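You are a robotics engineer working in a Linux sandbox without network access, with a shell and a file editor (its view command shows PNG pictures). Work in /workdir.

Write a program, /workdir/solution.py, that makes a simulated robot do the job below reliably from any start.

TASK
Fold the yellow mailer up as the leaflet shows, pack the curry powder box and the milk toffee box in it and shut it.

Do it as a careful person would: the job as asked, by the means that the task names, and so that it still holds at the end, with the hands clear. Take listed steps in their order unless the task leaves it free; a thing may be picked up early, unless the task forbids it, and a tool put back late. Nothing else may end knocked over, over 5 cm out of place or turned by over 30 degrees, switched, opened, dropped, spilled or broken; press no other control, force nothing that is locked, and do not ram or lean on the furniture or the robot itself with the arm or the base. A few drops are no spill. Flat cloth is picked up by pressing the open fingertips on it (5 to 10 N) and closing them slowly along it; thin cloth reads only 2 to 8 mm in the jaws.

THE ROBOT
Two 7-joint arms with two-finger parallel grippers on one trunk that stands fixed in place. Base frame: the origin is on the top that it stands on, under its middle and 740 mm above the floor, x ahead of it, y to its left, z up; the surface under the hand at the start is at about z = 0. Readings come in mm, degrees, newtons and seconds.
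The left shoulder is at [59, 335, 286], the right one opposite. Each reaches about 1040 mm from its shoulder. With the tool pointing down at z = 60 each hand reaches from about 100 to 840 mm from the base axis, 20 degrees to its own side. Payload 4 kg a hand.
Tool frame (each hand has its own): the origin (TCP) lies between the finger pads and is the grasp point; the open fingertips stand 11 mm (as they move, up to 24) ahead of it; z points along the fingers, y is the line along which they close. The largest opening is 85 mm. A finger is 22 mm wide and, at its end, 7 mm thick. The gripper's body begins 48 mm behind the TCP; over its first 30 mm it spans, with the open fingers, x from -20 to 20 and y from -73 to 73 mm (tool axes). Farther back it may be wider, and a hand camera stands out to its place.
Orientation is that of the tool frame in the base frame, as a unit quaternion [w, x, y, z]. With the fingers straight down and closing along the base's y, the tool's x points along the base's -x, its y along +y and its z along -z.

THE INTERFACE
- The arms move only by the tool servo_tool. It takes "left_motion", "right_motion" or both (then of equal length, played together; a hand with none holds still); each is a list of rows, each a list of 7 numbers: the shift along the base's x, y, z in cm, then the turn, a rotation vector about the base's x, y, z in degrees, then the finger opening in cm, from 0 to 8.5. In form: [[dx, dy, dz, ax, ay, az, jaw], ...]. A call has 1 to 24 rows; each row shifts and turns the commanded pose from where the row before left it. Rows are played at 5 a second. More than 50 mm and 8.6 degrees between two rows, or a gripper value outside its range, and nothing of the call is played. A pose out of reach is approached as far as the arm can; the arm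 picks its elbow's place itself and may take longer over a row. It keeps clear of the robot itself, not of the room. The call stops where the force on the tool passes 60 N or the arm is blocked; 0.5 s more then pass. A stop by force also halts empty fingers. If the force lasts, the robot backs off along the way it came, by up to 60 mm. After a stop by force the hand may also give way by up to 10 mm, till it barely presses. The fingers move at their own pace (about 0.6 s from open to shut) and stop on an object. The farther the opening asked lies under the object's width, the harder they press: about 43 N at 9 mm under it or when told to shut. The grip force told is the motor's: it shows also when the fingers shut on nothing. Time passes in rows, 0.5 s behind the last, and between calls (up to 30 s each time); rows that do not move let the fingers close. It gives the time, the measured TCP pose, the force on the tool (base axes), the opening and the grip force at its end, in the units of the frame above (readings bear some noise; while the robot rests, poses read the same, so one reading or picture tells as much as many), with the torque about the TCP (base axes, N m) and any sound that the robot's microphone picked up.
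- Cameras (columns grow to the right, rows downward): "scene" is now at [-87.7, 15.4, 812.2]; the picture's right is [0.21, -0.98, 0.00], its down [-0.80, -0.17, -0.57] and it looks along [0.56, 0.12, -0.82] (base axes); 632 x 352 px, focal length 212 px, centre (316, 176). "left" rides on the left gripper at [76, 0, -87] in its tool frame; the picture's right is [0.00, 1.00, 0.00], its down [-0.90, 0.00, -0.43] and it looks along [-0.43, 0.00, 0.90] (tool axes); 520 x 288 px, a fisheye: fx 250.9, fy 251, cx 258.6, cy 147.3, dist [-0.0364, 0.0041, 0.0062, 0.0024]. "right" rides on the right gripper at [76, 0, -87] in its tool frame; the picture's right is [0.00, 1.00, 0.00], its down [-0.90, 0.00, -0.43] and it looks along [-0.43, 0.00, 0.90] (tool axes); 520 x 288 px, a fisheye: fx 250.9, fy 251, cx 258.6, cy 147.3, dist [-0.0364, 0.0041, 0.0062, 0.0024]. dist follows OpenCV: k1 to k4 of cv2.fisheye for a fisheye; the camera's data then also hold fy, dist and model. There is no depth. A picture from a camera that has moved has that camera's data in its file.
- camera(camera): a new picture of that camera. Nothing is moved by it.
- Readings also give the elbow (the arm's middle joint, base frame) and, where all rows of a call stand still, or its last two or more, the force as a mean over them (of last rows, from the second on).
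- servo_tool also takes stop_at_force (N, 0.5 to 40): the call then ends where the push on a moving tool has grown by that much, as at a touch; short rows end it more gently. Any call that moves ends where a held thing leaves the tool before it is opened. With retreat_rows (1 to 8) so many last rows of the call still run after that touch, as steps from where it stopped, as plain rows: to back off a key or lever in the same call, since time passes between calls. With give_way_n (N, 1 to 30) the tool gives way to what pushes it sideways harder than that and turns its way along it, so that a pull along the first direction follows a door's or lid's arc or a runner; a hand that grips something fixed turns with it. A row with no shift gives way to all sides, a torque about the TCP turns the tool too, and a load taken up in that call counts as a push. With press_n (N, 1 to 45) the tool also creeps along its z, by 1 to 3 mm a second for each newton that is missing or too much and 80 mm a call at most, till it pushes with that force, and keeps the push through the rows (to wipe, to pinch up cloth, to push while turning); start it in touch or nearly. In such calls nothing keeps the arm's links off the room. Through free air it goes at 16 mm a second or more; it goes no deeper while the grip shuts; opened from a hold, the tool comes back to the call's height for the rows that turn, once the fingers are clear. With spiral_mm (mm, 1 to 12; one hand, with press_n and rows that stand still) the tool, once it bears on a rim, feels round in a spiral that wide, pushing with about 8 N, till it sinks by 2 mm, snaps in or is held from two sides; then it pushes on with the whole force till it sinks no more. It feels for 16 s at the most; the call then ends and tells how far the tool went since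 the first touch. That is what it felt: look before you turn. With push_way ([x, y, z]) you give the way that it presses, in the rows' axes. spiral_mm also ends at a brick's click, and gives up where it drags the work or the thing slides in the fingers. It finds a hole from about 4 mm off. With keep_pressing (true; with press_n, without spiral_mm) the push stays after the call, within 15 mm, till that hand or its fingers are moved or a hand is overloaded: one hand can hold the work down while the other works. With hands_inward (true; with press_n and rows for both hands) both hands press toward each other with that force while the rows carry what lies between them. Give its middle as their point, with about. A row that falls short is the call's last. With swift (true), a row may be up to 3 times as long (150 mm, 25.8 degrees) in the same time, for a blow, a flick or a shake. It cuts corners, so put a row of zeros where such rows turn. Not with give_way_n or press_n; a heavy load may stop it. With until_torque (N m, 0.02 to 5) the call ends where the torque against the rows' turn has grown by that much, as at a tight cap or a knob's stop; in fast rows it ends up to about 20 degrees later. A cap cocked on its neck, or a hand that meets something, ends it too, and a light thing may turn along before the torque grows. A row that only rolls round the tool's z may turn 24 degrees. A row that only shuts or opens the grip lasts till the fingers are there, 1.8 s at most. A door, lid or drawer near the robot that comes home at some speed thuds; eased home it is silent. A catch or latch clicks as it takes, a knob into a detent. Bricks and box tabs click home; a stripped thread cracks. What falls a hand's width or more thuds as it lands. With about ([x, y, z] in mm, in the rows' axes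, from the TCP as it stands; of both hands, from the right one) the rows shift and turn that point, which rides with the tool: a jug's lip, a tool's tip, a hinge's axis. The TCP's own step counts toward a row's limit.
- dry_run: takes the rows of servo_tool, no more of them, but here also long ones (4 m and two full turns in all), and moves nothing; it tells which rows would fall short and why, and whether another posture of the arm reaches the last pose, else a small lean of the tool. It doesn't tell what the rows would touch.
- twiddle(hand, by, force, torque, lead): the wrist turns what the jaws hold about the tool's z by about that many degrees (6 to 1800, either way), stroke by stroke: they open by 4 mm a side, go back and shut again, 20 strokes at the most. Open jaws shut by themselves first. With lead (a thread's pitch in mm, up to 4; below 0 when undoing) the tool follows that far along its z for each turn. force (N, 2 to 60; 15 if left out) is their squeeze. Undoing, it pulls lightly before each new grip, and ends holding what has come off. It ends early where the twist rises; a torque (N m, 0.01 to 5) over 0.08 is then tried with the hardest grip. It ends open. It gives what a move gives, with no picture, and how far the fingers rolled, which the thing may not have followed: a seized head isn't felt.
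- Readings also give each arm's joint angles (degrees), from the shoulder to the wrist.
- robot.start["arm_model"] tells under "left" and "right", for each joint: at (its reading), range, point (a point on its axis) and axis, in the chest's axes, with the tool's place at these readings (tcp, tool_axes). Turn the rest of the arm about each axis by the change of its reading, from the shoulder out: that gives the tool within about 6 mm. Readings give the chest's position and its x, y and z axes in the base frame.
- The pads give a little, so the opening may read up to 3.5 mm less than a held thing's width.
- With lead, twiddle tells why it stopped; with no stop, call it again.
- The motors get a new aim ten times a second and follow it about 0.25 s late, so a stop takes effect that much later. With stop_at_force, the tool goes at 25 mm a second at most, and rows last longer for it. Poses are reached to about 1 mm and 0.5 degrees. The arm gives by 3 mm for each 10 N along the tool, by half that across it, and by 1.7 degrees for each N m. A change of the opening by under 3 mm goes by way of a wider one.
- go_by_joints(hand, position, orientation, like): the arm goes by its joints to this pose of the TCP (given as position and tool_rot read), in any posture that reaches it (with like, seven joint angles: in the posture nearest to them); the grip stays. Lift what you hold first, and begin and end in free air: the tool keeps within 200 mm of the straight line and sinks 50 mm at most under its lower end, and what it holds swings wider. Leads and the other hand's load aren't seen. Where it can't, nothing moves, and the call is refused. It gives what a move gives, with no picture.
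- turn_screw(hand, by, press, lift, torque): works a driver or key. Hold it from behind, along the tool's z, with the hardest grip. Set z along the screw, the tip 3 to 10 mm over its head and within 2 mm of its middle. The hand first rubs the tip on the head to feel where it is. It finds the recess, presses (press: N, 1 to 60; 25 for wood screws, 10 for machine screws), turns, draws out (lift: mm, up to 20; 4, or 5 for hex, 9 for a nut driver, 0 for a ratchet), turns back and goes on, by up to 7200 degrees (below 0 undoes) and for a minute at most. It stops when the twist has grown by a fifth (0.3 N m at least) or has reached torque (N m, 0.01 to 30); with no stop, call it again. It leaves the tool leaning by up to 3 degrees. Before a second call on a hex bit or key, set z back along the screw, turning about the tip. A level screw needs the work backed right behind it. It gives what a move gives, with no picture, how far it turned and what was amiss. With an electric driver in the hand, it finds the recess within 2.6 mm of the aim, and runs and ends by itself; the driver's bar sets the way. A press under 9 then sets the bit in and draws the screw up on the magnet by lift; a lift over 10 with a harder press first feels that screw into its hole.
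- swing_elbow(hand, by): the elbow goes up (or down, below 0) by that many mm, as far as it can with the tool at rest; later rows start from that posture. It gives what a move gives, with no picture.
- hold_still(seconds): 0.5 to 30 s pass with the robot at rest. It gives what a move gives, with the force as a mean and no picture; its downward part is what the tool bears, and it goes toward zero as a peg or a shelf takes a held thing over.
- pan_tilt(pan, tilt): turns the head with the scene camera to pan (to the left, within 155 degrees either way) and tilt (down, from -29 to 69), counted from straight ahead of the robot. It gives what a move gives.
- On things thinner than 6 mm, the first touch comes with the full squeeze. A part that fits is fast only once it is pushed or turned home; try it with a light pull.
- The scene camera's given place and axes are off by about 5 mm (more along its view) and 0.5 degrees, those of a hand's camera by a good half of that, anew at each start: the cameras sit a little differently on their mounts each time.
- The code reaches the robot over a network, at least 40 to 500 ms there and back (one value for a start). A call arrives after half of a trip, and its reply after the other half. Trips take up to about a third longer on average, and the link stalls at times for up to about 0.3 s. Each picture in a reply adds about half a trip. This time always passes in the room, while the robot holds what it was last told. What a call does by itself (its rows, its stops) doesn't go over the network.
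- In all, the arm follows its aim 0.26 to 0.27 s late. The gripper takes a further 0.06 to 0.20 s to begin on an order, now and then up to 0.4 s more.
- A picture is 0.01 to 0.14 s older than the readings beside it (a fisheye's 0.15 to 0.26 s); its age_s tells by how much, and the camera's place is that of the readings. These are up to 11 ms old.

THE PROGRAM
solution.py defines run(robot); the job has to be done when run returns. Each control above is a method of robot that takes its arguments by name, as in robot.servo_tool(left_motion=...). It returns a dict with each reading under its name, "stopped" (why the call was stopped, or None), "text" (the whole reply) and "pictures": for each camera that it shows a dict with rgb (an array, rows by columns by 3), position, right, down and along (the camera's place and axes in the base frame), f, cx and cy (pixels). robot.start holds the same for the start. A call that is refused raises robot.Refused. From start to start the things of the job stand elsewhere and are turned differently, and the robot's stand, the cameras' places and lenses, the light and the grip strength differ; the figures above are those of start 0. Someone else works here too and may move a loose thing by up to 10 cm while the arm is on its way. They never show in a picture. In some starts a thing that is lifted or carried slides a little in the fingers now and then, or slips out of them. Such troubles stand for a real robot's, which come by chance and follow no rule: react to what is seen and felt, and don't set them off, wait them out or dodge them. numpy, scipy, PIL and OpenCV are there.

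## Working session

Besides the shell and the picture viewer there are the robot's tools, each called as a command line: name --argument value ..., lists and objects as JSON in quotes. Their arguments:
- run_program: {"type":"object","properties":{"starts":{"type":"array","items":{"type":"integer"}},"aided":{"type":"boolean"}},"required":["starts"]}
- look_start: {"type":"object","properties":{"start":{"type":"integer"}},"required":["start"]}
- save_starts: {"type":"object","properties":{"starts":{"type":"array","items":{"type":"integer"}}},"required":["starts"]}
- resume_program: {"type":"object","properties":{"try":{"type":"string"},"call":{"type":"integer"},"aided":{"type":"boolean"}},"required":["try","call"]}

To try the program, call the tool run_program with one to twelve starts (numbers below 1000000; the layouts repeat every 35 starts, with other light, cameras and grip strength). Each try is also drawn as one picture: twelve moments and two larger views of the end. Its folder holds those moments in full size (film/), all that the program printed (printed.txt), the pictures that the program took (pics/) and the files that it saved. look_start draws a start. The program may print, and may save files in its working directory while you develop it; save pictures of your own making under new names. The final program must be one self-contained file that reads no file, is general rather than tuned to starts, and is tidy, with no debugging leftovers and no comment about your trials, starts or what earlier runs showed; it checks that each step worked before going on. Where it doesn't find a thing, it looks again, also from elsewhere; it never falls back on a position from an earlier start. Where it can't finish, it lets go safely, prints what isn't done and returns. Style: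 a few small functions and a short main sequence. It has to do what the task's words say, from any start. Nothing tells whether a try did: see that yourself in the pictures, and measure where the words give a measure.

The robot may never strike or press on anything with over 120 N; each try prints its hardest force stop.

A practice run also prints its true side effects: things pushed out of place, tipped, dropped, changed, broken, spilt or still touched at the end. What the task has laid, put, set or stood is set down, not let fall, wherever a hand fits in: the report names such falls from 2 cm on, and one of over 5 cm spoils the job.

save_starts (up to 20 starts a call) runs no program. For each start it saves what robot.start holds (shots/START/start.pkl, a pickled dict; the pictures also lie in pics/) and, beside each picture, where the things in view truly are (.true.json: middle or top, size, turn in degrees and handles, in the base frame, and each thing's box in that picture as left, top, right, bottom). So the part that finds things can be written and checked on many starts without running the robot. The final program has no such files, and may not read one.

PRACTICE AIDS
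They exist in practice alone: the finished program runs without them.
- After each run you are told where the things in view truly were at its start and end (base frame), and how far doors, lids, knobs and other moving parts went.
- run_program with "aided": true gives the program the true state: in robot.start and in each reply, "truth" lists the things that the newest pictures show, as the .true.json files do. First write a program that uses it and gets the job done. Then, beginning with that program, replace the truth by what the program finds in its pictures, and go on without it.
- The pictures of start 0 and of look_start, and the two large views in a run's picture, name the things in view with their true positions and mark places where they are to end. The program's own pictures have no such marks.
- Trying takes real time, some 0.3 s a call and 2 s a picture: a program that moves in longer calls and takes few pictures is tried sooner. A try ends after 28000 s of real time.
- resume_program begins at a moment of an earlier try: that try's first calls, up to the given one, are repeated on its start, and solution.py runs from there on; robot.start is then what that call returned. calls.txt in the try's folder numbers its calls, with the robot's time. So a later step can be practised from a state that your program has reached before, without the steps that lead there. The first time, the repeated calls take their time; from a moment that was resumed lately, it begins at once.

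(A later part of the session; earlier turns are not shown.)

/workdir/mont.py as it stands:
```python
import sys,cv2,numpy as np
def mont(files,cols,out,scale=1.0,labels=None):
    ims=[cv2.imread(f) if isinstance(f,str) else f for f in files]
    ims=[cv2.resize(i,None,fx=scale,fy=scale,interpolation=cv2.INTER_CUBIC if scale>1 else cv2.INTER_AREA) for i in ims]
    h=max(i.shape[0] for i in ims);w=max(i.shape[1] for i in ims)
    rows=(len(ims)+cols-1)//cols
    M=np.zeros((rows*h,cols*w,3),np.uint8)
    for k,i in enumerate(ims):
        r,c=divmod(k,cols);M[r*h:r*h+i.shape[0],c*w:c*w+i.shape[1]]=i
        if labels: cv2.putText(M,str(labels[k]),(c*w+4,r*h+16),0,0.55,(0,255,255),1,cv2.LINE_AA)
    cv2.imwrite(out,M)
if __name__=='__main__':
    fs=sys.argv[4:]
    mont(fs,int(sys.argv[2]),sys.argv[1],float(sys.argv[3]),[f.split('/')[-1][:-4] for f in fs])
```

View /workdir/v/a.png

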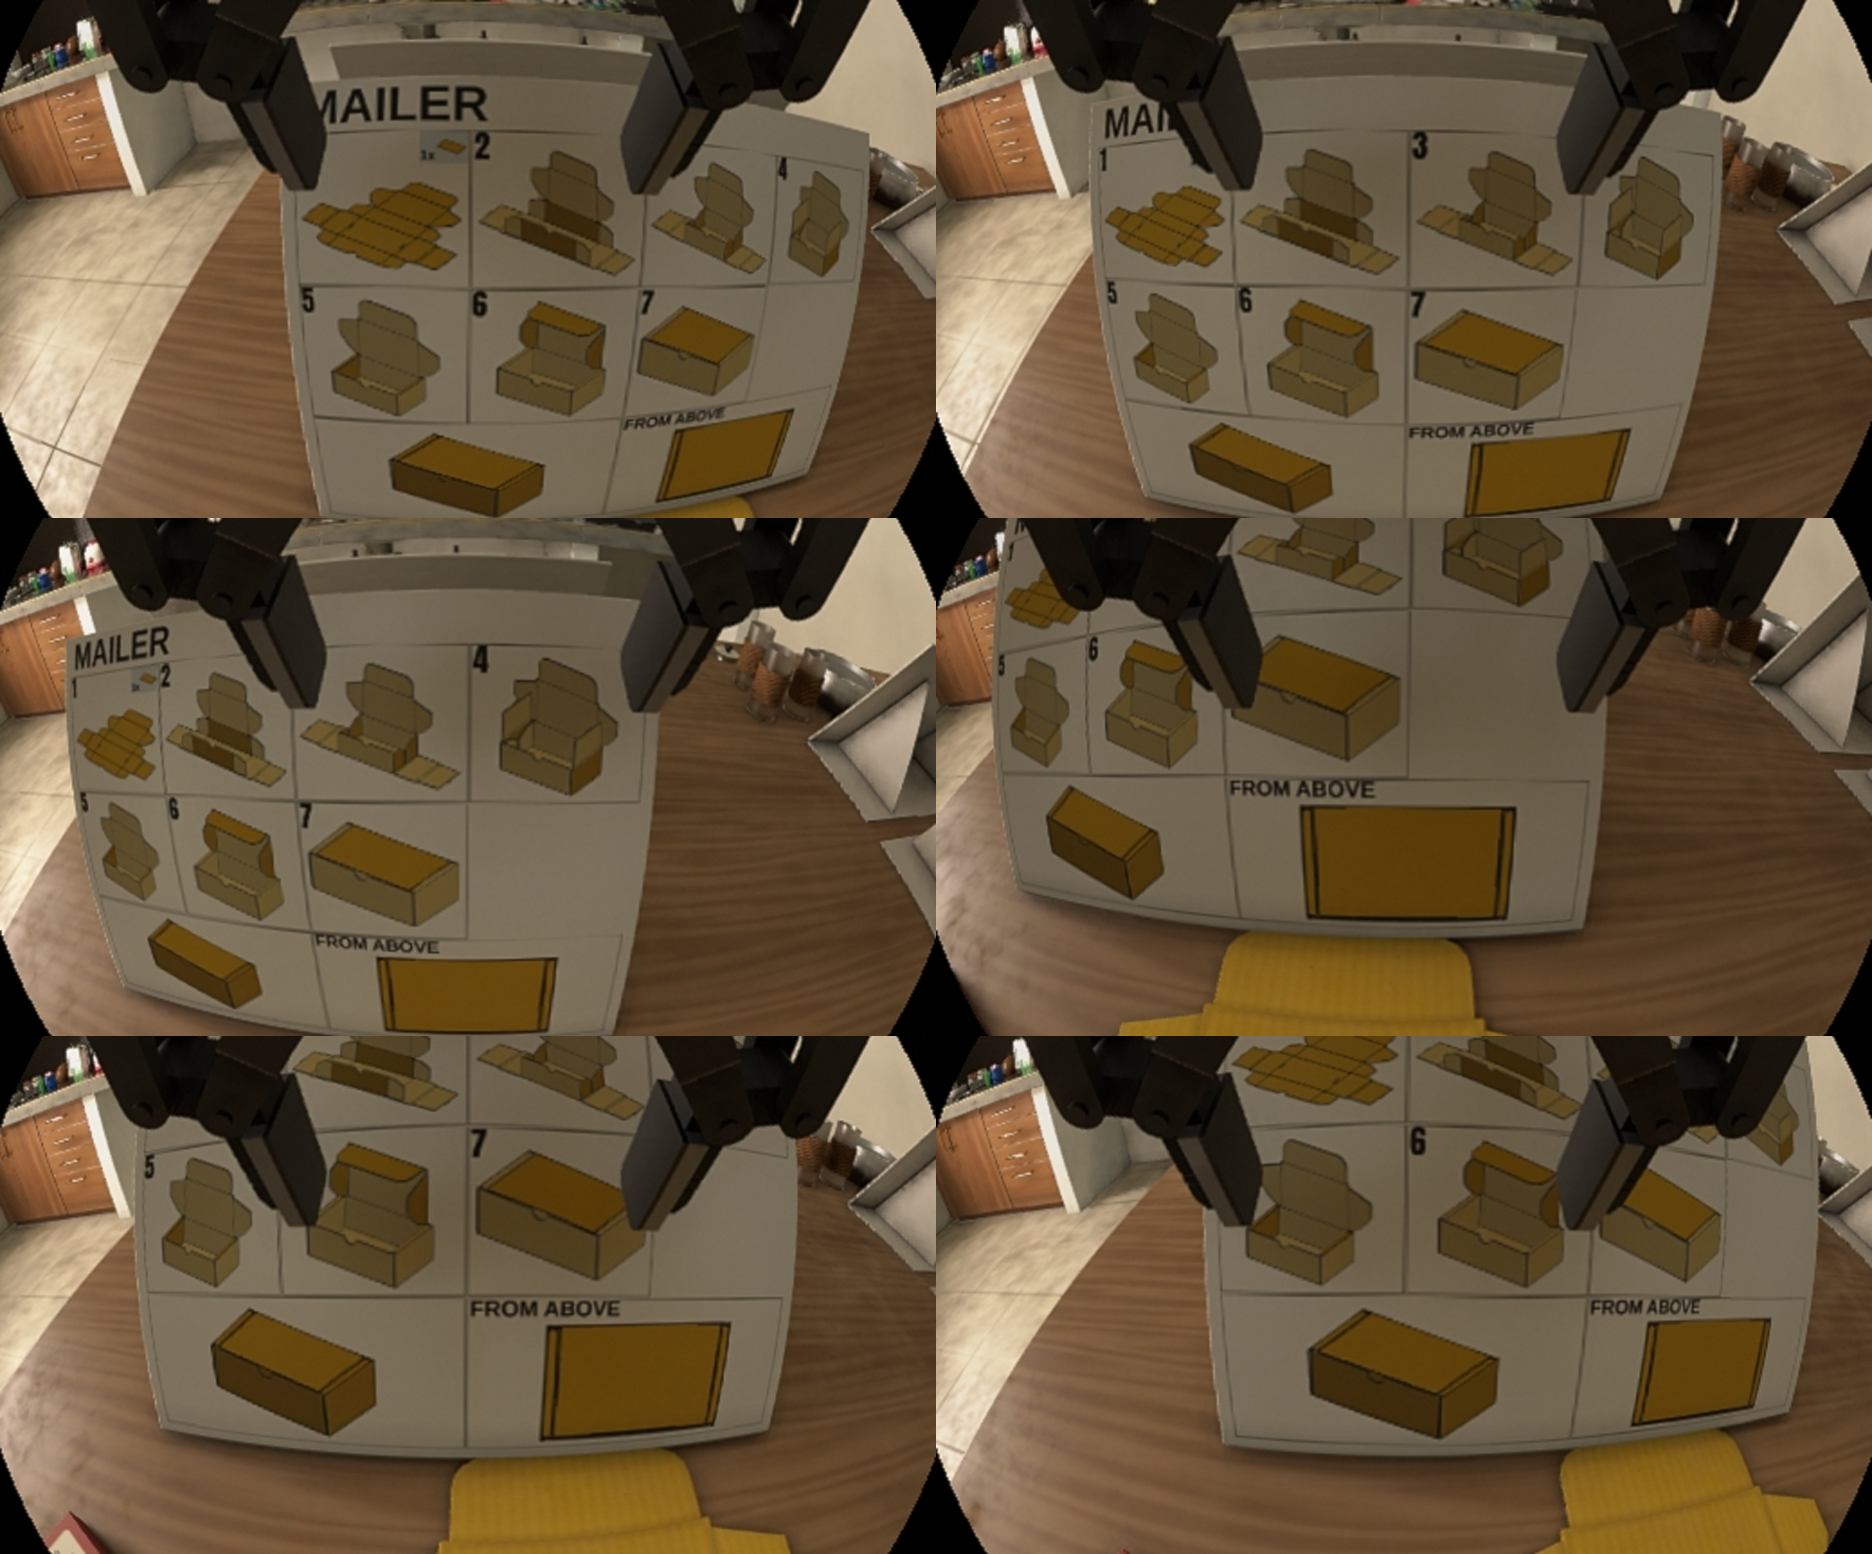

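View /workdir/v/b.png

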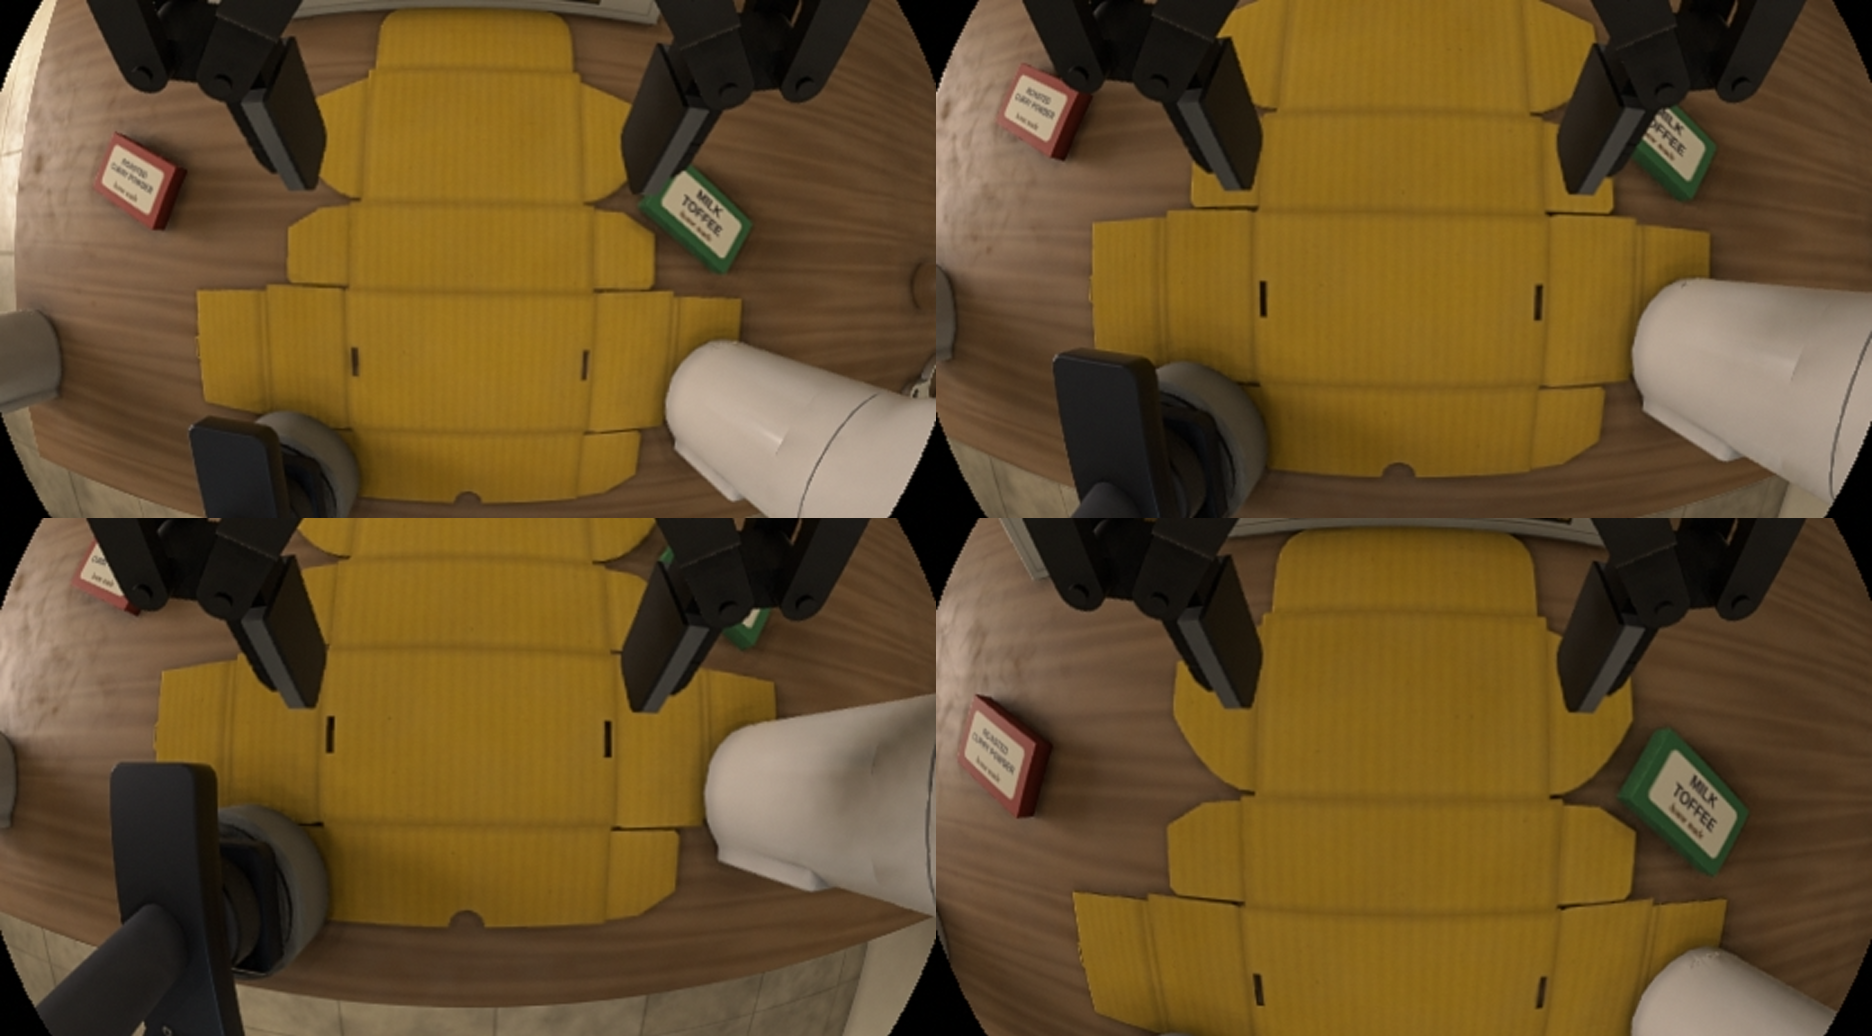

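```bash
cd /workdir; cat > geo.py <<'E'
import json,glob,pickle,numpy as np,collections
D=collections.defaultdict(list)
for f in glob.glob('shots/*/pics/*.true.json'):
    T={t['name']:t for t in json.load(open(f))['things']}
    if 'yellow mailer' not in T: continue
    m=T['yellow mailer']; a=np.radians(m['yaw']); R=np.array([[np.cos(a),-np.sin(a),0],[np.sin(a),np.cos(a),0],[0,0,1]]); c=np.array(m['centre']);c[2]=0
    for n,t in T.items():
        if 'moves' in t:
            h=t.get('handles',[[np.nan]*3])[0]
            D[n].append(np.r_[R.T@(t['centre']-c),R.T@(t['pivot']-c),R.T@t['axis'],R.T@(h-c),t['shut_open']])
np.set_printoptions(precision=1,suppress=True,linewidth=200)
for n in sorted(D): print(f'{n[14:]:20s}',len(D[n]),np.mean(D[n],0))
E
python3 geo.py; python3 -c "
import pickle
r=pickle.load(open('runs/003_start15/blank0.pkl','rb'))
print(type(r['truth']))
for t in (r['truth'] if isinstance(r['truth'],list) else r['truth']['things']): print(t)
print(r['taken'])
"
```

```text
back wall            81 [-0.  82.1  2.  -0.  51.7  2.   1.   0.   0.   nan  nan  nan 90.   0. ]
front wall           90 [  0.  -81.7   2.    0.1 -51.5   2.   -1.   -0.    0.    nan   nan   nan  90.    0. ]
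left back ear        39 [-107.5   80.9    2.   -84.8   83.2    2.     0.     1.     0.  -124.3   77.1    2.    90.     0. ]
left front ear       75 [-107.6  -80.6    2.   -84.9  -82.7    2.    -0.     1.     0.  -124.3  -76.8    2.    90.     0. ]
left inner wall      30 [-185.9   -0.2    2.  -156.     0.     2.    -0.     1.     0.  -208.3    0.1    2.    90.     0. ]
left lid wing        15 [ -98.6  163.     2.   -76.2  161.4    2.     0.     1.     0.  -120.4  173.1    2.    90.     0. ]
left outer wall      69 [-119.1    0.1    2.   -88.4    0.2    2.    -0.     1.     0.     nan    nan    nan   90.     0. ]
left wall top        45 [-153.     0.1    2.  -149.4   -0.1    2.    -0.     1.     0.     nan    nan    nan   90.     0. ]
lid                  39 [  0.4 162.5   2.    0.2 112.5   2.    1.   -0.    0.    nan   nan   nan  90.    0. ]
right back ear       75 [107.6  80.5   2.   85.   82.7   2.   -0.   -1.    0.  124.4  76.7   2.   90.    0. ]
right front ear      87 [107.5 -80.5   2.   85.  -82.8   2.    0.   -1.    0.  124.4 -76.7   2.   90.    0. ]
right inner wall     81 [185.7   0.    2.  156.1   0.1   2.    0.   -1.    0.  208.1   0.1   2.   90.    0. ]
right lid wing       57 [ 99.6 162.5   2.   77.2 160.7   2.   -0.   -1.    0.  121.1 172.3   2.   90.    0. ]
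right outer wall     93 [119.    0.    2.   88.2   0.    2.    0.   -1.    0.    nan   nan   nan  90.    0. ]
right wall top       87 [152.8   0.1   2.  149.3   0.1   2.    0.   -1.    0.    nan   nan   nan  90.    0. ]
tuck flap            30 [  0.5 239.3   2.    0.7 212.1   2.    1.   -0.    0.    0.7 258.5   2.   90.    0. ]
<class 'list'>
{'name': 'yellow mailer', 'centre': [92.0, -134.0, 2.0], 'size': [176.0, 103.0, 3.0], 'yaw': -90.0, 'tilt': 0, 'foot_top_z': [0.0, 3.0]}
{'name': 'curry powder box', 'centre': [230.0, 150.0, 9.0], 'size': [92.0, 54.0, 18.0], 'yaw': -115.0, 'tilt': 0, 'foot_top_z': [0.0, 18.0]}
{'name': 'yellow mailer inside', 'top': [96.0, -134.0, 3.0], 'size': [132.0, 76.0], 'yaw': -90.0}
{'name': 'milk toffee box', 'centre': [201.0, -301.0, 9.0], 'size': [84.0, 48.0, 17.0], 'yaw': -126.0, 'tilt': 0, 'foot_top_z': [0.0, 17.0]}
{'name': 'yellow mailer back wall', 'centre': [175.0, -134.0, 2.0], 'moves': 'turns', 'axis': [0.0, -1.0, 0.0], 'pivot': [144.0, -134.0, 2.0], 'now': -0.0, 'shut_open': [90.0, 0.0]}
{'name': 'yellow mailer lid', 'centre': [255.0, -134.0, 2.0], 'moves': 'turns', 'axis': [0.0, -1.0, 0.0], 'pivot': [205.0, -134.0, 2.0], 'now': -0.0, 'shut_open': [90.0, 0.0]}
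{'name': 'yellow mailer left back ear', 'centre': [173.0, -27.0, 2.0], 'handles': [[170.0, -10.0, 2.0]], 'moves': 'turns', 'axis': [1.0, 0.0, 0.0], 'pivot': [176.0, -49.0, 2.0], 'now': 0.0, 'shut_open': [90.0, 0.0]}
{'name': 'yellow mailer left lid wing', 'centre': [255.0, -35.0, 2.0], 'handles': [[265.0, -13.0, 2.0]], 'moves': 'turns', 'axis': [1.0, 0.0, 0.0], 'pivot': [254.0, -57.0, 2.0], 'now': 0.0, 'shut_open': [90.0, 0.0]}
{'name': 'yellow mailer right back ear', 'centre': [173.0, -242.0, 2.0], 'handles': [[169.0, -258.0, 2.0]], 'moves': 'turns', 'axis': [-1.0, 0.0, 0.0], 'pivot': [175.0, -219.0, 2.0], 'now': 0.0, 'shut_open': [90.0, 0.0]}
{'name': 'yellow mailer right lid wing', 'centre': [255.0, -234.0, 2.0], 'handles': [[264.0, -255.0, 2.0]], 'moves': 'turns', 'axis': [-1.0, 0.0, 0.0], 'pivot': [253.0, -211.0, 2.0], 'now': 0.0, 'shut_open': [90.0, 0.0]}
{'name': 'yellow mailer tuck flap', 'centre': [332.0, -135.0, 2.0], 'handles': [[351.0, -135.0, 2.0]], 'moves': 'turns', 'axis': [0.0, -1.0, 0.0], 'pivot': [305.0, -135.0, 2.0], 'now': -0.0, 'shut_open': [90.0, 0.0]}
{'name': 'yellow mailer left outer wall', 'centre': [93.0, -15.0, 2.0], 'moves': 'turns', 'axis': [1.0, 0.0, 0.0], 'pivot': [93.0, -45.0, 2.0], 'now': -0.0, 'shut_open': [90.0, 0.0]}
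{'name': 'yellow mailer right outer wall', 'centre': [92.0, -253.0, 2.0], 'moves': 'turns', 'axis': [-1.0, 0.0, 0.0], 'pivot': [92.0, -222.0, 2.0], 'now': -0.0, 'shut_open': [90.0, 0.0]}
{'name': 'yellow mailer left wall top', 'centre': [93.0, 19.0, 2.0], 'moves': 'turns', 'axis': [1.0, 0.0, 0.0], 'pivot': [93.0, 16.0, 2.0], 'now': -0.0, 'shut_open': [90.0, 0.0]}
{'name': 'yellow mailer right wall top', 'centre': [92.0, -287.0, 2.0], 'moves': 'turns', 'axis': [-1.0, 0.0, 0.0], 'pivot': [92.0, -283.0, 2.0], 'now': -0.0, 'shut_open': [90.0, 0.0]}
{'name': 'yellow mailer front wall', 'centre': [11.0, -133.0, 2.0], 'moves': 'turns', 'axis': [0.0, 1.0, 0.0], 'pivot': [41.0, -133.0, 2.0], 'now': 0.0, 'shut_open': [90.0, 0.0]}
```

```bash
cd /workdir; cat > vis.py <<'E'
import numpy as np,cv2,pickle
def project(pic,P):
    d=np.asarray(P,float)-pic['position']
    x,y,z=d@pic['right'],d@pic['down'],d@pic['along']
    if pic.get('model')=='fisheye':
        r=np.hypot(x,y)+1e-9; t=np.arctan2(r,z); k=pic['dist']; t2=t*t
        td=t*(1+t2*(k[0]+t2*(k[1]+t2*(k[2]+t2*k[3]))))
        return np.stack([pic['cx']+pic['f']*td*x/r,pic['cy']+pic['fy']*td*y/r],-1)
    z=np.maximum(z,1e-6)
    return np.stack([pic['cx']+pic['f']*x/z,pic['cy']+pic['f']*y/z],-1)
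def ortho(pic,o,ex,ey,xr,yr,res):
    xs=np.arange(xr[0],xr[1],res);ys=np.arange(yr[1],yr[0],-res)
    X,Y=np.meshgrid(xs,ys)
    P=np.array(o)+X[...,None]*np.array(ex)+Y[...,None]*np.array(ey)
    uv=project(pic,P).astype(np.float32)
    return cv2.remap(pic['rgb'][...,::-1].copy(),uv[...,0],uv[...,1],cv2.INTER_CUBIC)
E
python3 -c "
from vis import *
from mont import *
L=[]
for i in [1,3]:
    p=pickle.load(open(f'runs/003_start15/blank{i}.pkl','rb'))['pictures']['left']
    a=np.radians(-90.2)
    im=ortho(p,[92.4,-134,3],[np.cos(a),np.sin(a),0],[-np.sin(a),np.cos(a),0],(-230,230),(-130,290),0.5)
    for x in range(-220,230,20):
        cv2.line(im,((x+230)*2,0),((x+230)*2,8),(255,255,255)); cv2.putText(im,str(x),((x+230)*2-12,20),0,0.35,(255,255,255))
        for y in range(-120,290,20): cv2.circle(im,((x+230)*2,(290-y)*2),1,(255,0,0),-1)
    for y in range(-120,290,20): cv2.putText(im,str(y),(0,(290-y)*2+4),0,0.35,(255,255,255))
    L.append(im)
mont(L,2,'v/a.png',1.0)
"
```

```text
(no output)
```

View /workdir/v/a.png

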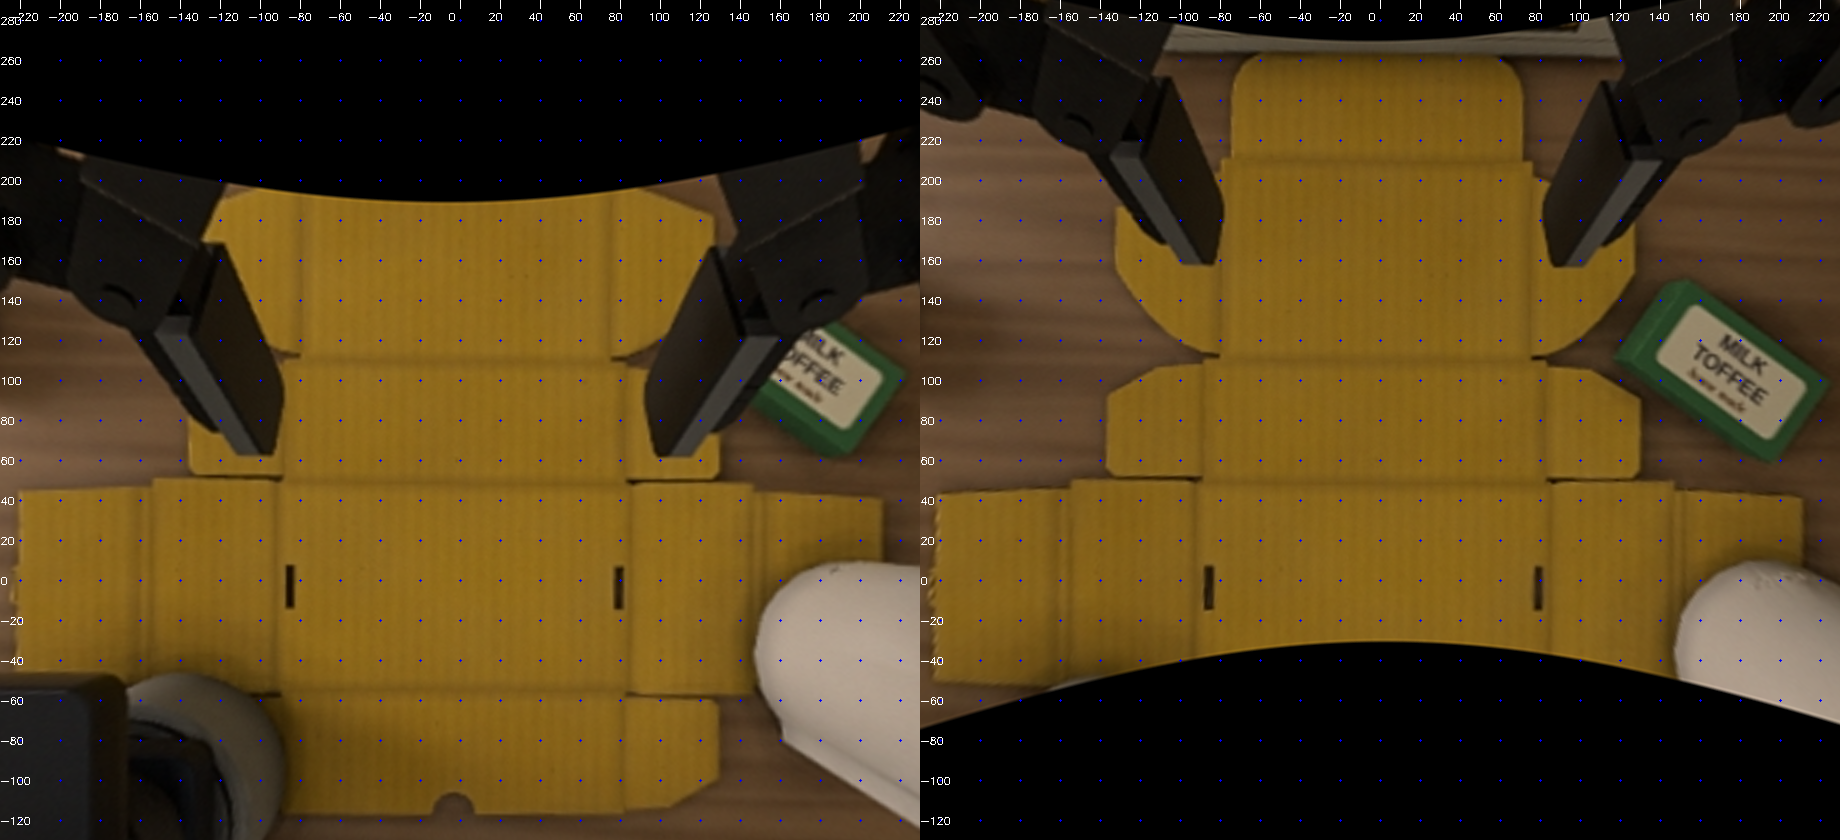

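```bash
cd /workdir; cat > lib1.py <<'E'
import numpy as np, cv2, pickle, time
from scipy.spatial.transform import Rotation as Rot
np.set_printoptions(precision=1,suppress=True,linewidth=200)
def quat2R(q): return Rot.from_quat([q[1],q[2],q[3],q[0]]).as_matrix()
def R2quat(R):
    q=Rot.from_matrix(R).as_quat(); return [float(q[3]),float(q[0]),float(q[1]),float(q[2])]
def rv(v): return Rot.from_rotvec(np.radians(np.array(v,float))).as_matrix()
def Rx(a): return rv([a,0,0])
def Ry(a): return rv([0,a,0])
def Rz(a): return rv([0,0,a])
def A(*v): return np.array(v,float)
DOWN=np.diag([-1.,1,-1])
SH={'front wall':'F','back wall':'B','lid':'Lid','tuck flap':'Tk','left front ear':'lfe','left back ear':'lbe','right front ear':'rfe','right back ear':'rbe','left outer wall':'lo','left wall top':'lt','left inner wall':'li','right outer wall':'ro','right wall top':'rt','right inner wall':'ri','left lid wing':'lw','right lid wing':'rw'}
class B:
    def __init__(s,robot):
        s.r=robot; s.last=robot.start; s.jaw={h:min(85,robot.start[h+'_opening']) for h in('left','right')}
        s.cmd={h:s.pose(h) for h in s.jaw}; s.T={}; s.c=A(0,0,0); s.M=np.eye(3); s.note(robot.start)
    def note(s,r):
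        s.seen={t['name']:t for t in r.get('truth',[])}; s.T.update(s.seen)
    def frame(s):
        m=s.T['yellow mailer']; s.c=A(*m['centre'][:2],0); s.M=Rz(m['yaw'])
    def pose(s,h): return np.array(s.last[h+'_position'],float),quat2R(s.last[h+'_tool_rot'])
    def mpose(s,h):
        p,R=s.pose(h); return s.M.T@(p-s.c),s.M.T@R
    def play(s,paths,step=45,astep=8,**kw):
        "paths: hand -> list of (p,R,jaw) in the mailer frame"
        n=max(len(v) for v in paths.values()); rows={h:[] for h in paths}
        cur={h:s.cmd[h] for h in paths}
        for i in range(n):
            seg={};m=1
            for h,v in paths.items():
                p,R,j=v[min(i,len(v)-1)]; p=s.c+s.M@np.array(p,float); R=s.M@R
                d=p-cur[h][0]; w=np.degrees(Rot.from_matrix(R@cur[h][1].T).as_rotvec())
                if j is not None: s.jaw[h]=j
                seg[h]=(d,w,s.jaw[h]); cur[h]=(p,R)
                m=int(max(m,np.ceil(np.linalg.norm(d)/step),np.ceil(np.linalg.norm(w)/astep)))
            for h,(d,w,j) in seg.items(): rows[h]+=[[*map(float,d/m/10),*map(float,w/m),float(j/10)]]*m
        N=len(next(iter(rows.values())))
        for i in range(0,N,24):
            s.last=s.r.servo_tool(**{h+'_motion':v[i:i+24] for h,v in rows.items()},**kw); s.note(s.last)
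            if s.last['stopped']: print('   stopped:',s.last['stopped']); break
        for h in paths: s.cmd[h]=s.pose(h) if (s.last['stopped'] or kw or s.measured) else cur[h]
        return s.last
    measured=True
    def move(s,h,p,R=None,jaw=None,**kw):
        return s.play({h:[(p,s.M.T@s.cmd[h][1] if R is None else R,jaw)]},**kw)
    def by(s,h,d,jaw=None,**kw):
        return s.move(h,s.M.T@(s.cmd[h][0]-s.c)+A(*d),None,jaw,**kw)
    def wait(s,t): s.last=s.r.hold_still(seconds=t); s.note(s.last)
    def snap(s,c,name=None):
        r=s.r.camera(camera=c); s.note(r)
        if name: pickle.dump(r,open(name+'.pkl','wb'))
        return r
    def log(s,tag,*hands):
        o=f"{s.last['time']:6.1f} {tag:14s}"
        for h in hands:
            o+=f" {h[0].upper()} {s.mpose(h)[0]} f{s.M.T@np.array(s.last[h+'_ft_force'])} j{s.last[h+'_opening']:.1f}"
        o+=' | '+' '.join(f"{SH[n[14:]]}={t['now']:.0f}" for n,t in s.seen.items() if 'now' in t and abs(t['now'])>0.5)
        m=s.seen.get('yellow mailer')
        if m: o+=f" | m{s.M.T@(A(*m['centre'])-s.c)} yaw{m['yaw']} tilt{m['tilt']}"
        for k in s.last:
            if 'sound' in k or 'heard' in k: o+=f' {k}:{s.last[k]}'
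        print(o)
E
cat lib1.py > solution.py; cat >> solution.py <<'E'
def run(robot):
    b=B(robot); b.frame()
    D=b.M.T@DOWN   # nominal down in the mailer frame
    # mailer frame: +x is robot's left, +y toward robot
    RL=DOWN@Rz(90)
    print(D, RL)
    RL=min([DOWN@Rz(a) for a in (0,90,180,270)],key=lambda R:Rot.from_matrix(R@D.T).magnitude())
    b.move('right',[-300,-100,250],RL)
    b.move('left',[40,0,120],RL,85)
    b.move('left',[40,0,25]); b.log('above','left')
    r=b.by('left',[0,0,-25],stop_at_force=3,step=3); b.log('touch open','left'); print(r['text'])
    for i in range(3):
        b.by('left',[0,0,0]); b.log('zero','left')
    for i in range(4):
        b.by('left',[0,0,-1]); b.log('1 down','left')
    for i in range(3):
        b.by('left',[0,0,0]); b.log('zero','left')
    for j in (70,55,40,20,0):
        b.move('left',[40,0,35],RL); b.move('left',[40,0,35],RL,j); b.wait(0.6)
        b.by('left',[0,0,-25],stop_at_force=2,step=2); b.log(f'touch {j}','left')
    # friction of the blank on the table
    b.by('left',[0,0,0],press_n=8); b.log('press','left')
    for i in range(3):
        b.by('left',[4,0,0],press_n=8,step=2); b.log('drag','left')
    b.snap('scene'); b.log('seen','left')
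    b.by('left',[-12,0,0],press_n=8,step=3); b.log('drag','left')
    b.snap('scene'); b.log('seen','left')
E
```

```text
(no output)
```

run_program --starts '[1]' --aided true

```text
start 1: the program ran to its end; ended at 50 s after 41 calls; force stops 0; side effects: parcel is still touched; picture: runs/004_start1/film.png
truly, at the start (base frame, mm): yellow mailer middle [209.0, 39.0, 2.0], turned 96.0 degrees; curry powder box middle [188.0, -357.0, 9.0], turned 165.0 degrees; yellow mailer inside top [205.0, 38.0, 3.0], turned 96.0 degrees; milk toffee box middle [214.0, 454.0, 9.0], turned 40.0 degrees; yellow mailer left front ear middle [300.0, -59.0, 2.0], turned to -0.0 degrees (shut 90.0, open 0.0); yellow mailer right front ear middle [277.0, 155.0, 2.0], turned to -0.0 degrees (shut 90.0, open 0.0); yellow mailer front wall middle [290.0, 48.0, 2.0], turned to 0.0 degrees (shut 90.0, open 0.0); yellow mailer left outer wall middle [221.0, -79.0, 2.0], turned to -0.0 degrees (shut 90.0, open 0.0); yellow mailer left wall top middle [225.0, -113.0, 2.0], turned to -0.0 degrees (shut 90.0, open 0.0); yellow mailer left inner wall middle [229.0, -146.0, 2.0], turned to -0.0 degrees (shut 90.0, open 0.0); yellow mailer right inner wall middle [188.0, 224.0, 2.0], turned to -0.0 degrees (shut 90.0, open 0.0); yellow mailer right wall top middle [192.0, 191.0, 2.0], turned to -0.0 degrees (shut 90.0, open 0.0); yellow mailer right outer wall middle [196.0, 157.0, 2.0], turned to -0.0 degrees (shut 90.0, open 0.0); yellow mailer left back ear middle [140.0, -77.0, 2.0], turned to 0.0 degrees (shut 90.0, open 0.0); yellow mailer back wall middle [127.0, 30.0, 2.0], turned to -0.0 degrees (shut 90.0, open 0.0)
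truly, at the end (base frame, mm): yellow mailer middle [208.0, 40.0, 2.0], turned 96.0 degrees; curry powder box middle [188.0, -357.0, 9.0], turned 165.0 degrees; yellow mailer inside top [204.0, 40.0, 3.0], turned 96.0 degrees; milk toffee box middle [214.0, 454.0, 9.0], turned 40.0 degrees; yellow mailer right outer wall middle [195.0, 158.0, 2.0], turned to 0.0 degrees (shut 90.0, open 0.0); yellow mailer front wall middle [290.0, 49.0, 2.0], turned to 0.1 degrees (shut 90.0, open 0.0); yellow mailer back wall middle [127.0, 31.0, 2.0], turned to 0.0 degrees (shut 90.0, open 0.0); yellow mailer right front ear middle [277.0, 156.0, 2.0], turned to 0.0 degrees (shut 90.0, open 0.0); yellow mailer right back ear middle [117.0, 138.0, 2.0], turned to 0.0 degrees (shut 90.0, open 0.0); yellow mailer right wall top middle [192.0, 192.0, 2.0], turned to -0.0 degrees (shut 90.0, open 0.0); yellow mailer right inner wall middle [188.0, 225.0, 2.0], turned to -0.0 degrees (shut 90.0, open 0.0); yellow mailer left outer wall middle [221.0, -78.0, 2.0], turned to 0.0 degrees (shut 90.0, open 0.0); yellow mailer left front ear middle [300.0, -58.0, 2.0], turned to 0.0 degrees (shut 90.0, open 0.0); yellow mailer left back ear middle [140.0, -76.0, 2.0], turned to 0.1 degrees (shut 90.0, open 0.0); yellow mailer lid middle [47.0, 22.0, 2.0], turned to -0.0 degrees (shut 90.0, open 0.0); yellow mailer right lid wing middle [36.0, 121.0, 2.0], turned to 0.0 degrees (shut 90.0, open 0.0)
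truly, parts that move: yellow mailer left front ear turns from 90 (shut) to 0 (open) degrees: -0 at the start, -0 to -0 on the way, 0 at the end; yellow mailer right front ear turns from 90 (shut) to 0 (open) degrees: -0 at the start, -0 to -0 on the way, 0 at the end; yellow mailer front wall turns from 90 (shut) to 0 (open) degrees: 0 at the start, 0 to 0.1 on the way, 0.1 at the end; yellow mailer left outer wall turns from 90 (shut) to 0 (open) degrees: -0 at the start, -0 to -0 on the way, 0 at the end; yellow mailer left wall top turns from 90 (shut) to 0 (open) degrees: -0 at the start, -0 to -0 on the way, -0 at the end; yellow mailer left inner wall turns from 90 (shut) to 0 (open) degrees: -0 at the start, -0 to -0 on the way, -0 at the end; yellow mailer right inner wall turns from 90 (shut) to 0 (open) degrees: -0 at the start, -0 to -0 on the way, -0 at the end; yellow mailer right wall top turns from 90 (shut) to 0 (open) degrees: -0 at the start, -0 to -0 on the way, -0 at the end
13.4] f[ 0.6  0.5 10.2] j85.3 |  | m[0.1 1.  2. ] yaw96.0 tilt0
  12.8 1 down         L [39.3  0.3 13.4] f[ 0.5 -0.9 10. ] j85.3 |  | m[0.1 1.  2. ] yaw96.0 tilt0
  13.6 zero           L [39.3  0.3 13.4] f[ 0.4 -0.8 10.1] j85.3 |  | m[0.1 1.  2. ] yaw96.0 tilt0
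  14.5 zero           L [39.3  0.3 13.4] f[ 1.2 -0.8  9. ] j85.3 |  | m[0.1 1.  2. ] yaw96.0 tilt0
  15.3 zero           L [39.3  0.3 13.4] f[ 0.5 -0.5  8.9] j85.3 |  | m[0.1 1.  2. ] yaw96.0 tilt0
   stopped: stopped in row 11 (left hand): the force on the tool changed by as much as was asked; the commanded pose now lies on the row's line, as far along as the tool got
  21.5 touch 70       L [40.4  0.1 19.2] f[ 0.5 -0.9  0.9] j70.2 |  | m[0.1 1.  2. ] yaw96.0 tilt0
   stopped: stopped in row 8 (left hand): the force on the tool changed by as much as was asked; the commanded pose now lies on the row's line, as far along as the tool got
  27.2 touch 55       L [39.1 -0.1 22.9] f[-0.6 -0.7  2. ] j55.0 |  | m[0.1 1.  2. ] yaw96.0 tilt0
   stopped: stopped in row 7 (left hand): the force on the tool changed by as much as was asked; the commanded pose now lies on the row's line, as far along as the tool got
  32.6 touch 40       L [39.6  0.6 25.5] f[ 0.3 -0.3  0.4] j40.2 |  | m[0.1 1.  2. ] yaw96.0 tilt0
   stopped: stopped in row 6 (left hand): the force on the tool changed by as much as was asked; the commanded pose now lies on the row's line, as far along as the tool got
  37.9 touch 20       L [40.7  0.1 26.9] f[ 0.1 -0.2  1.1] j20.5 |  | m[0.1 1.  2. ] yaw96.0 tilt0
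   stopped: stopped in row 6 (left hand): the force on the tool changed by as much as was asked; the commanded pose now lies on the row's line, as far along as the tool got
  43.2 touch 0        L [40.  -0.4 26.9] f[ 0.  -0.7  1.4] j0.0 |  | m[0.1 1.  2. ] yaw96.0 tilt0
  44.1 press          L [39.9 -0.3 26.7] f[ 0.1 -0.1  6.8] j0.0 |  | m[0.1 1.  2. ] yaw96.0 tilt0
  45.3 drag           L [40.1 -0.3 26.7] f[-2.1 -0.4  8.2] j0.0 |  | m[0.1 1.  2. ] yaw96.0 tilt0
  46.4 drag           L [43.9 -1.  26.5] f[-3.8 -0.4  8.4] j0.0 |  | m[2.1 0.8 2. ] yaw96.0 tilt0
  47.6 drag           L [48.6 -0.4 26.8] f[-2.3 -0.1  7.2] j0.0 |  | m[4.1 0.6 2. ] yaw96.0 tilt0
  47.6 seen           L [48.6 -0.4 26.8] f[-2.3 -0.1  7.2] j0.0 |  | m[4.1 0.6 2. ] yaw96.0 tilt0
  49.3 drag           L [41.  -0.6 27. ] f[3.8 0.9 6.8] j0.0 |  | m[1.1 0.9 2. ] yaw96.0 tilt0
  49.3 seen           L [41.  -0.6 27. ] f[3.8 0.9 6.8] j0.0 |  | m[1.1 0.9 2. ] yaw96.0 tilt0
```

```bash
cd /workdir; cat runs/004*/printed.txt
```

```text
[[ 0.1  1.   0. ]
 [ 1.  -0.1  0. ]
 [ 0.   0.  -1. ]] [[-0.  1.  0.]
 [ 1.  0.  0.]
 [ 0.  0. -1.]]
   5.1 above          L [39.6  0.8 22.9] f[-0.1  0.6 -0.6] j85.1 |  | m[0. 0. 2.] yaw96.0 tilt0
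   stopped: stopped in row 6 (left hand): the force on the tool changed by as much as was asked; the commanded pose now lies on the row's line, as far along as the tool got
   6.9 touch open     L [39.6  0.9 13.9] f[-0.4 -1.2  1.2] j85.1 |  | m[0. 0. 2.] yaw96.0 tilt0
time: 6.9
left_position: [204.0, 78.3, 13.9]
left_tool_rot: [-0.001, -0.052, 0.999, 0.001]
left_ft_force: [1.2, -0.3, 1.2]
left_ft_torque: [-0.01, 0.01, -0.03]
left_opening: 85.1
left_grip_force: 0.0
left_joint angles: [36.7, 39.4, -31.7, 135.0, 63.3, 21.9, 50.2]
left_elbow: [277.6, 176.1, 614.3]
right_position: [339.7, -250.6, 251.5]
right_tool_rot: [0.0, -0.052, 0.999, 0.001]
right_ft_force: [-0.1, -0.5, -0.1]
right_ft_torque: [-0.02, 0.01, -0.01]
right_opening: 85.1
right_grip_force: 0.0
right_joint angles: [15.0, 1.7, -0.4, 115.8, -0.1, 62.5, 170.5]
right_elbow: [74.0, -333.4, 705.6]
left joints allow a turn about the tool's z of: [140.0, -360.0]
chest position: [0.0, -0.0, 285.7]
chest axes: [[1.0, 0.0, 0.0], [0.0, 1.0, 0.0], [0.0, 0.0, 1.0]]
head pan, tilt: [10.7, 67.6]
stopped in row 6 (left hand): the force on the tool changed by as much as was asked; the commanded pose now lies on the row's line, as far along as the tool got
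   7.7 zero           L [39.8 -0.6 14. ] f[-0.4  0.   0. ] j85.1 |  | m[0. 0. 2.] yaw96.0 tilt0
   8.6 zero           L [39.7 -0.4 14. ] f[ 0.3 -0.1  0.6] j85.1 |  | m[0. 0. 2.] yaw96.0 tilt0
   9.4 zero           L [39.7 -0.4 14. ] f[ 0.8  0.5 -0.1] j85.1 |  | m[0. 0. 2.] yaw96.0 tilt0
  10.2 1 down         L [39.4  0.2 13.6] f[-0.  -0.4  2.2] j85.1 |  | m[0.1 1.  2. ] yaw96.0 tilt0
  11.1 1 down         L [39.4  0.3 13.5] f[0.7 0.4 6.2] j85.3 |  | m[0.1 1.  2. ] yaw96.0 tilt0
  11.9 1 down         L [39.3  0.3 13.4] f[ 0.6  0.5 10.2] j85.3 |  | m[0.1 1.  2. ] yaw96.0 tilt0
  12.8 1 down         L [39.3  0.3 13.4] f[ 0.5 -0.9 10. ] j85.3 |  | m[0.1 1.  2. ] yaw96.0 tilt0
  13.6 zero           L [39.3  0.3 13.4] f[ 0.4 -0.8 10.1] j85.3 |  | m[0.1 1.  2. ] yaw96.0 tilt0
  14.5 zero           L [39.3  0.3 13.4] f[ 1.2 -0.8  9. ] j85.3 |  | m[0.1 1.  2. ] yaw96.0 tilt0
  15.3 zero           L [39.3  0.3 13.4] f[ 0.5 -0.5  8.9] j85.3 |  | m[0.1 1.  2. ] yaw96.0 tilt0
   stopped: stopped in row 11 (left hand): the force on the tool changed by as much as was asked; the commanded pose now lies on the row's line, as far along as the tool got
  21.5 touch 70       L [40.4  0.1 19.2] f[ 0.5 -0.9  0.9] j70.2 |  | m[0.1 1.  2. ] yaw96.0 tilt0
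   stopped: stopped in row 8 (left hand): the force on the tool changed by as much as was asked; the commanded pose now lies on the row's line, as far along as the tool got
  27.2 touch 55       L [39.1 -0.1 22.9] f[-0.6 -0.7  2. ] j55.0 |  | m[0.1 1.  2. ] yaw96.0 tilt0
   stopped: stopped in row 7 (left hand): the force on the tool changed by as much as was asked; the commanded pose now lies on the row's line, as far along as the tool got
  32.6 touch 40       L [39.6  0.6 25.5] f[ 0.3 -0.3  0.4] j40.2 |  | m[0.1 1.  2. ] yaw96.0 tilt0
   stopped: stopped in row 6 (left hand): the force on the tool changed by as much as was asked; the commanded pose now lies on the row's line, as far along as the tool got
  37.9 touch 20       L [40.7  0.1 26.9] f[ 0.1 -0.2  1.1] j20.5 |  | m[0.1 1.  2. ] yaw96.0 tilt0
   stopped: stopped in row 6 (left hand): the force on the tool changed by as much as was asked; the commanded pose now lies on the row's line, as far along as the tool got
  43.2 touch 0        L [40.  -0.4 26.9] f[ 0.  -0.7  1.4] j0.0 |  | m[0.1 1.  2. ] yaw96.0 tilt0
  44.1 press          L [39.9 -0.3 26.7] f[ 0.1 -0.1  6.8] j0.0 |  | m[0.1 1.  2. ] yaw96.0 tilt0
  45.3 drag           L [40.1 -0.3 26.7] f[-2.1 -0.4  8.2] j0.0 |  | m[0.1 1.  2. ] yaw96.0 tilt0
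  46.4 drag           L [43.9 -1.  26.5] f[-3.8 -0.4  8.4] j0.0 |  | m[2.1 0.8 2. ] yaw96.0 tilt0
  47.6 drag           L [48.6 -0.4 26.8] f[-2.3 -0.1  7.2] j0.0 |  | m[4.1 0.6 2. ] yaw96.0 tilt0
  47.6 seen           L [48.6 -0.4 26.8] f[-2.3 -0.1  7.2] j0.0 |  | m[4.1 0.6 2. ] yaw96.0 tilt0
  49.3 drag           L [41.  -0.6 27. ] f[3.8 0.9 6.8] j0.0 |  | m[1.1 0.9 2. ] yaw96.0 tilt0
  49.3 seen           L [41.  -0.6 27. ] f[3.8 0.9 6.8] j0.0 |  | m[1.1 0.9 2. ] yaw96.0 tilt0
```

```bash
cd /workdir; python3 - <<'E'
s=open('lib1.py').read()
s=s.replace("class B:","_log=open('log.txt','w')\ndef print(*a): _log.write(' '.join(map(str,a))+'\\n'); _log.flush()\ndef tipd(j): return float(np.interp(j,[0,20,40,55,70,85],[23.9,23.9,22.5,19.9,16.2,10.8]))\nclass B:")
s=s.replace("print('   stopped:',s.last['stopped'])","print('   stopped:',s.last['stopped'][:75])")
s=s.replace("    measured=True","    measured=False")
open('lib1.py','w').write(s)
E
cat > last.sh <<'E'
d=$(ls -d /workdir/runs/*/ | sort | tail -${1:-1}); for x in $d; do echo "== $x"; cat $x/log.txt 2>/dev/null; tail -8 $x/printed.txt; done; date
E
chmod +x last.sh
cat lib1.py > solution.py; cat >> solution.py <<'E'
def run(robot):
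    b=B(robot); b.frame()
    RL=DOWN@Rz(90)
    b.play({'right':[([-60,-160,150],RL,0)],'left':[([60,20,120],RL,0)]})
    b.play({'right':[([-45,-130,35],RL,0)],'left':[([60,20,35],RL,0)]})
    b.by('left',[0,0,-15],stop_at_force=3,step=3); b.log('touch','left')
    b.by('left',[0,0,0],press_n=20,keep_pressing=True); b.log('press','left')
    b.by('right',[0,0,-15],stop_at_force=2,step=2); b.log('touch','right')
    z0=b.mpose('right')[0][2]
    b.by('right',[0,0,0.7]); b.log('up','left','right')
    b.by('right',[0,12,0],stop_at_force=3,step=1); b.log('edge','right')
    p=b.M.T@(b.cmd['right'][0]-b.c)
    r=61.5
    for a in (0,3,6,10,15,20,30,40,50,60):
        t=np.radians(a)
        b.move('right',p+A(0,0.8+r*(1-np.cos(t)),r*np.sin(t)),step=3); b.log(f'arc{a}','right')
    b.snap('scene')
    b.by('right',[0,-40,0]); b.log('rel','right')
    for t in (1,5,20): b.wait(t); b.log('wait','right')
    b.move('right',[-45,-135,z0+5])
    for y,z in ((-80,25),(-64,25),(-55,35),(-40,40),(-30,35),(-25,22),(-20,10)):
        b.move('right',[-45,-110,z0+10])
        b.move('right',[-45,min(y,-66),z0+25],step=10)
        b.move('right',[-45,y,z0+max(z,40)],step=10)
        b.move('right',[-45,y,z0+z],step=10); b.wait(1);b.log(f'push','right')
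        b.move('right',[-45,y,z0+max(z,40)],step=10)
        b.move('right',[-45,-125,z0+50],step=20); b.log('rel','right')
        b.wait(3); b.log('wait','right')
    b.wait(30); b.log('wait','right')
    b.snap('scene')
E
```

```text
(no output)
```

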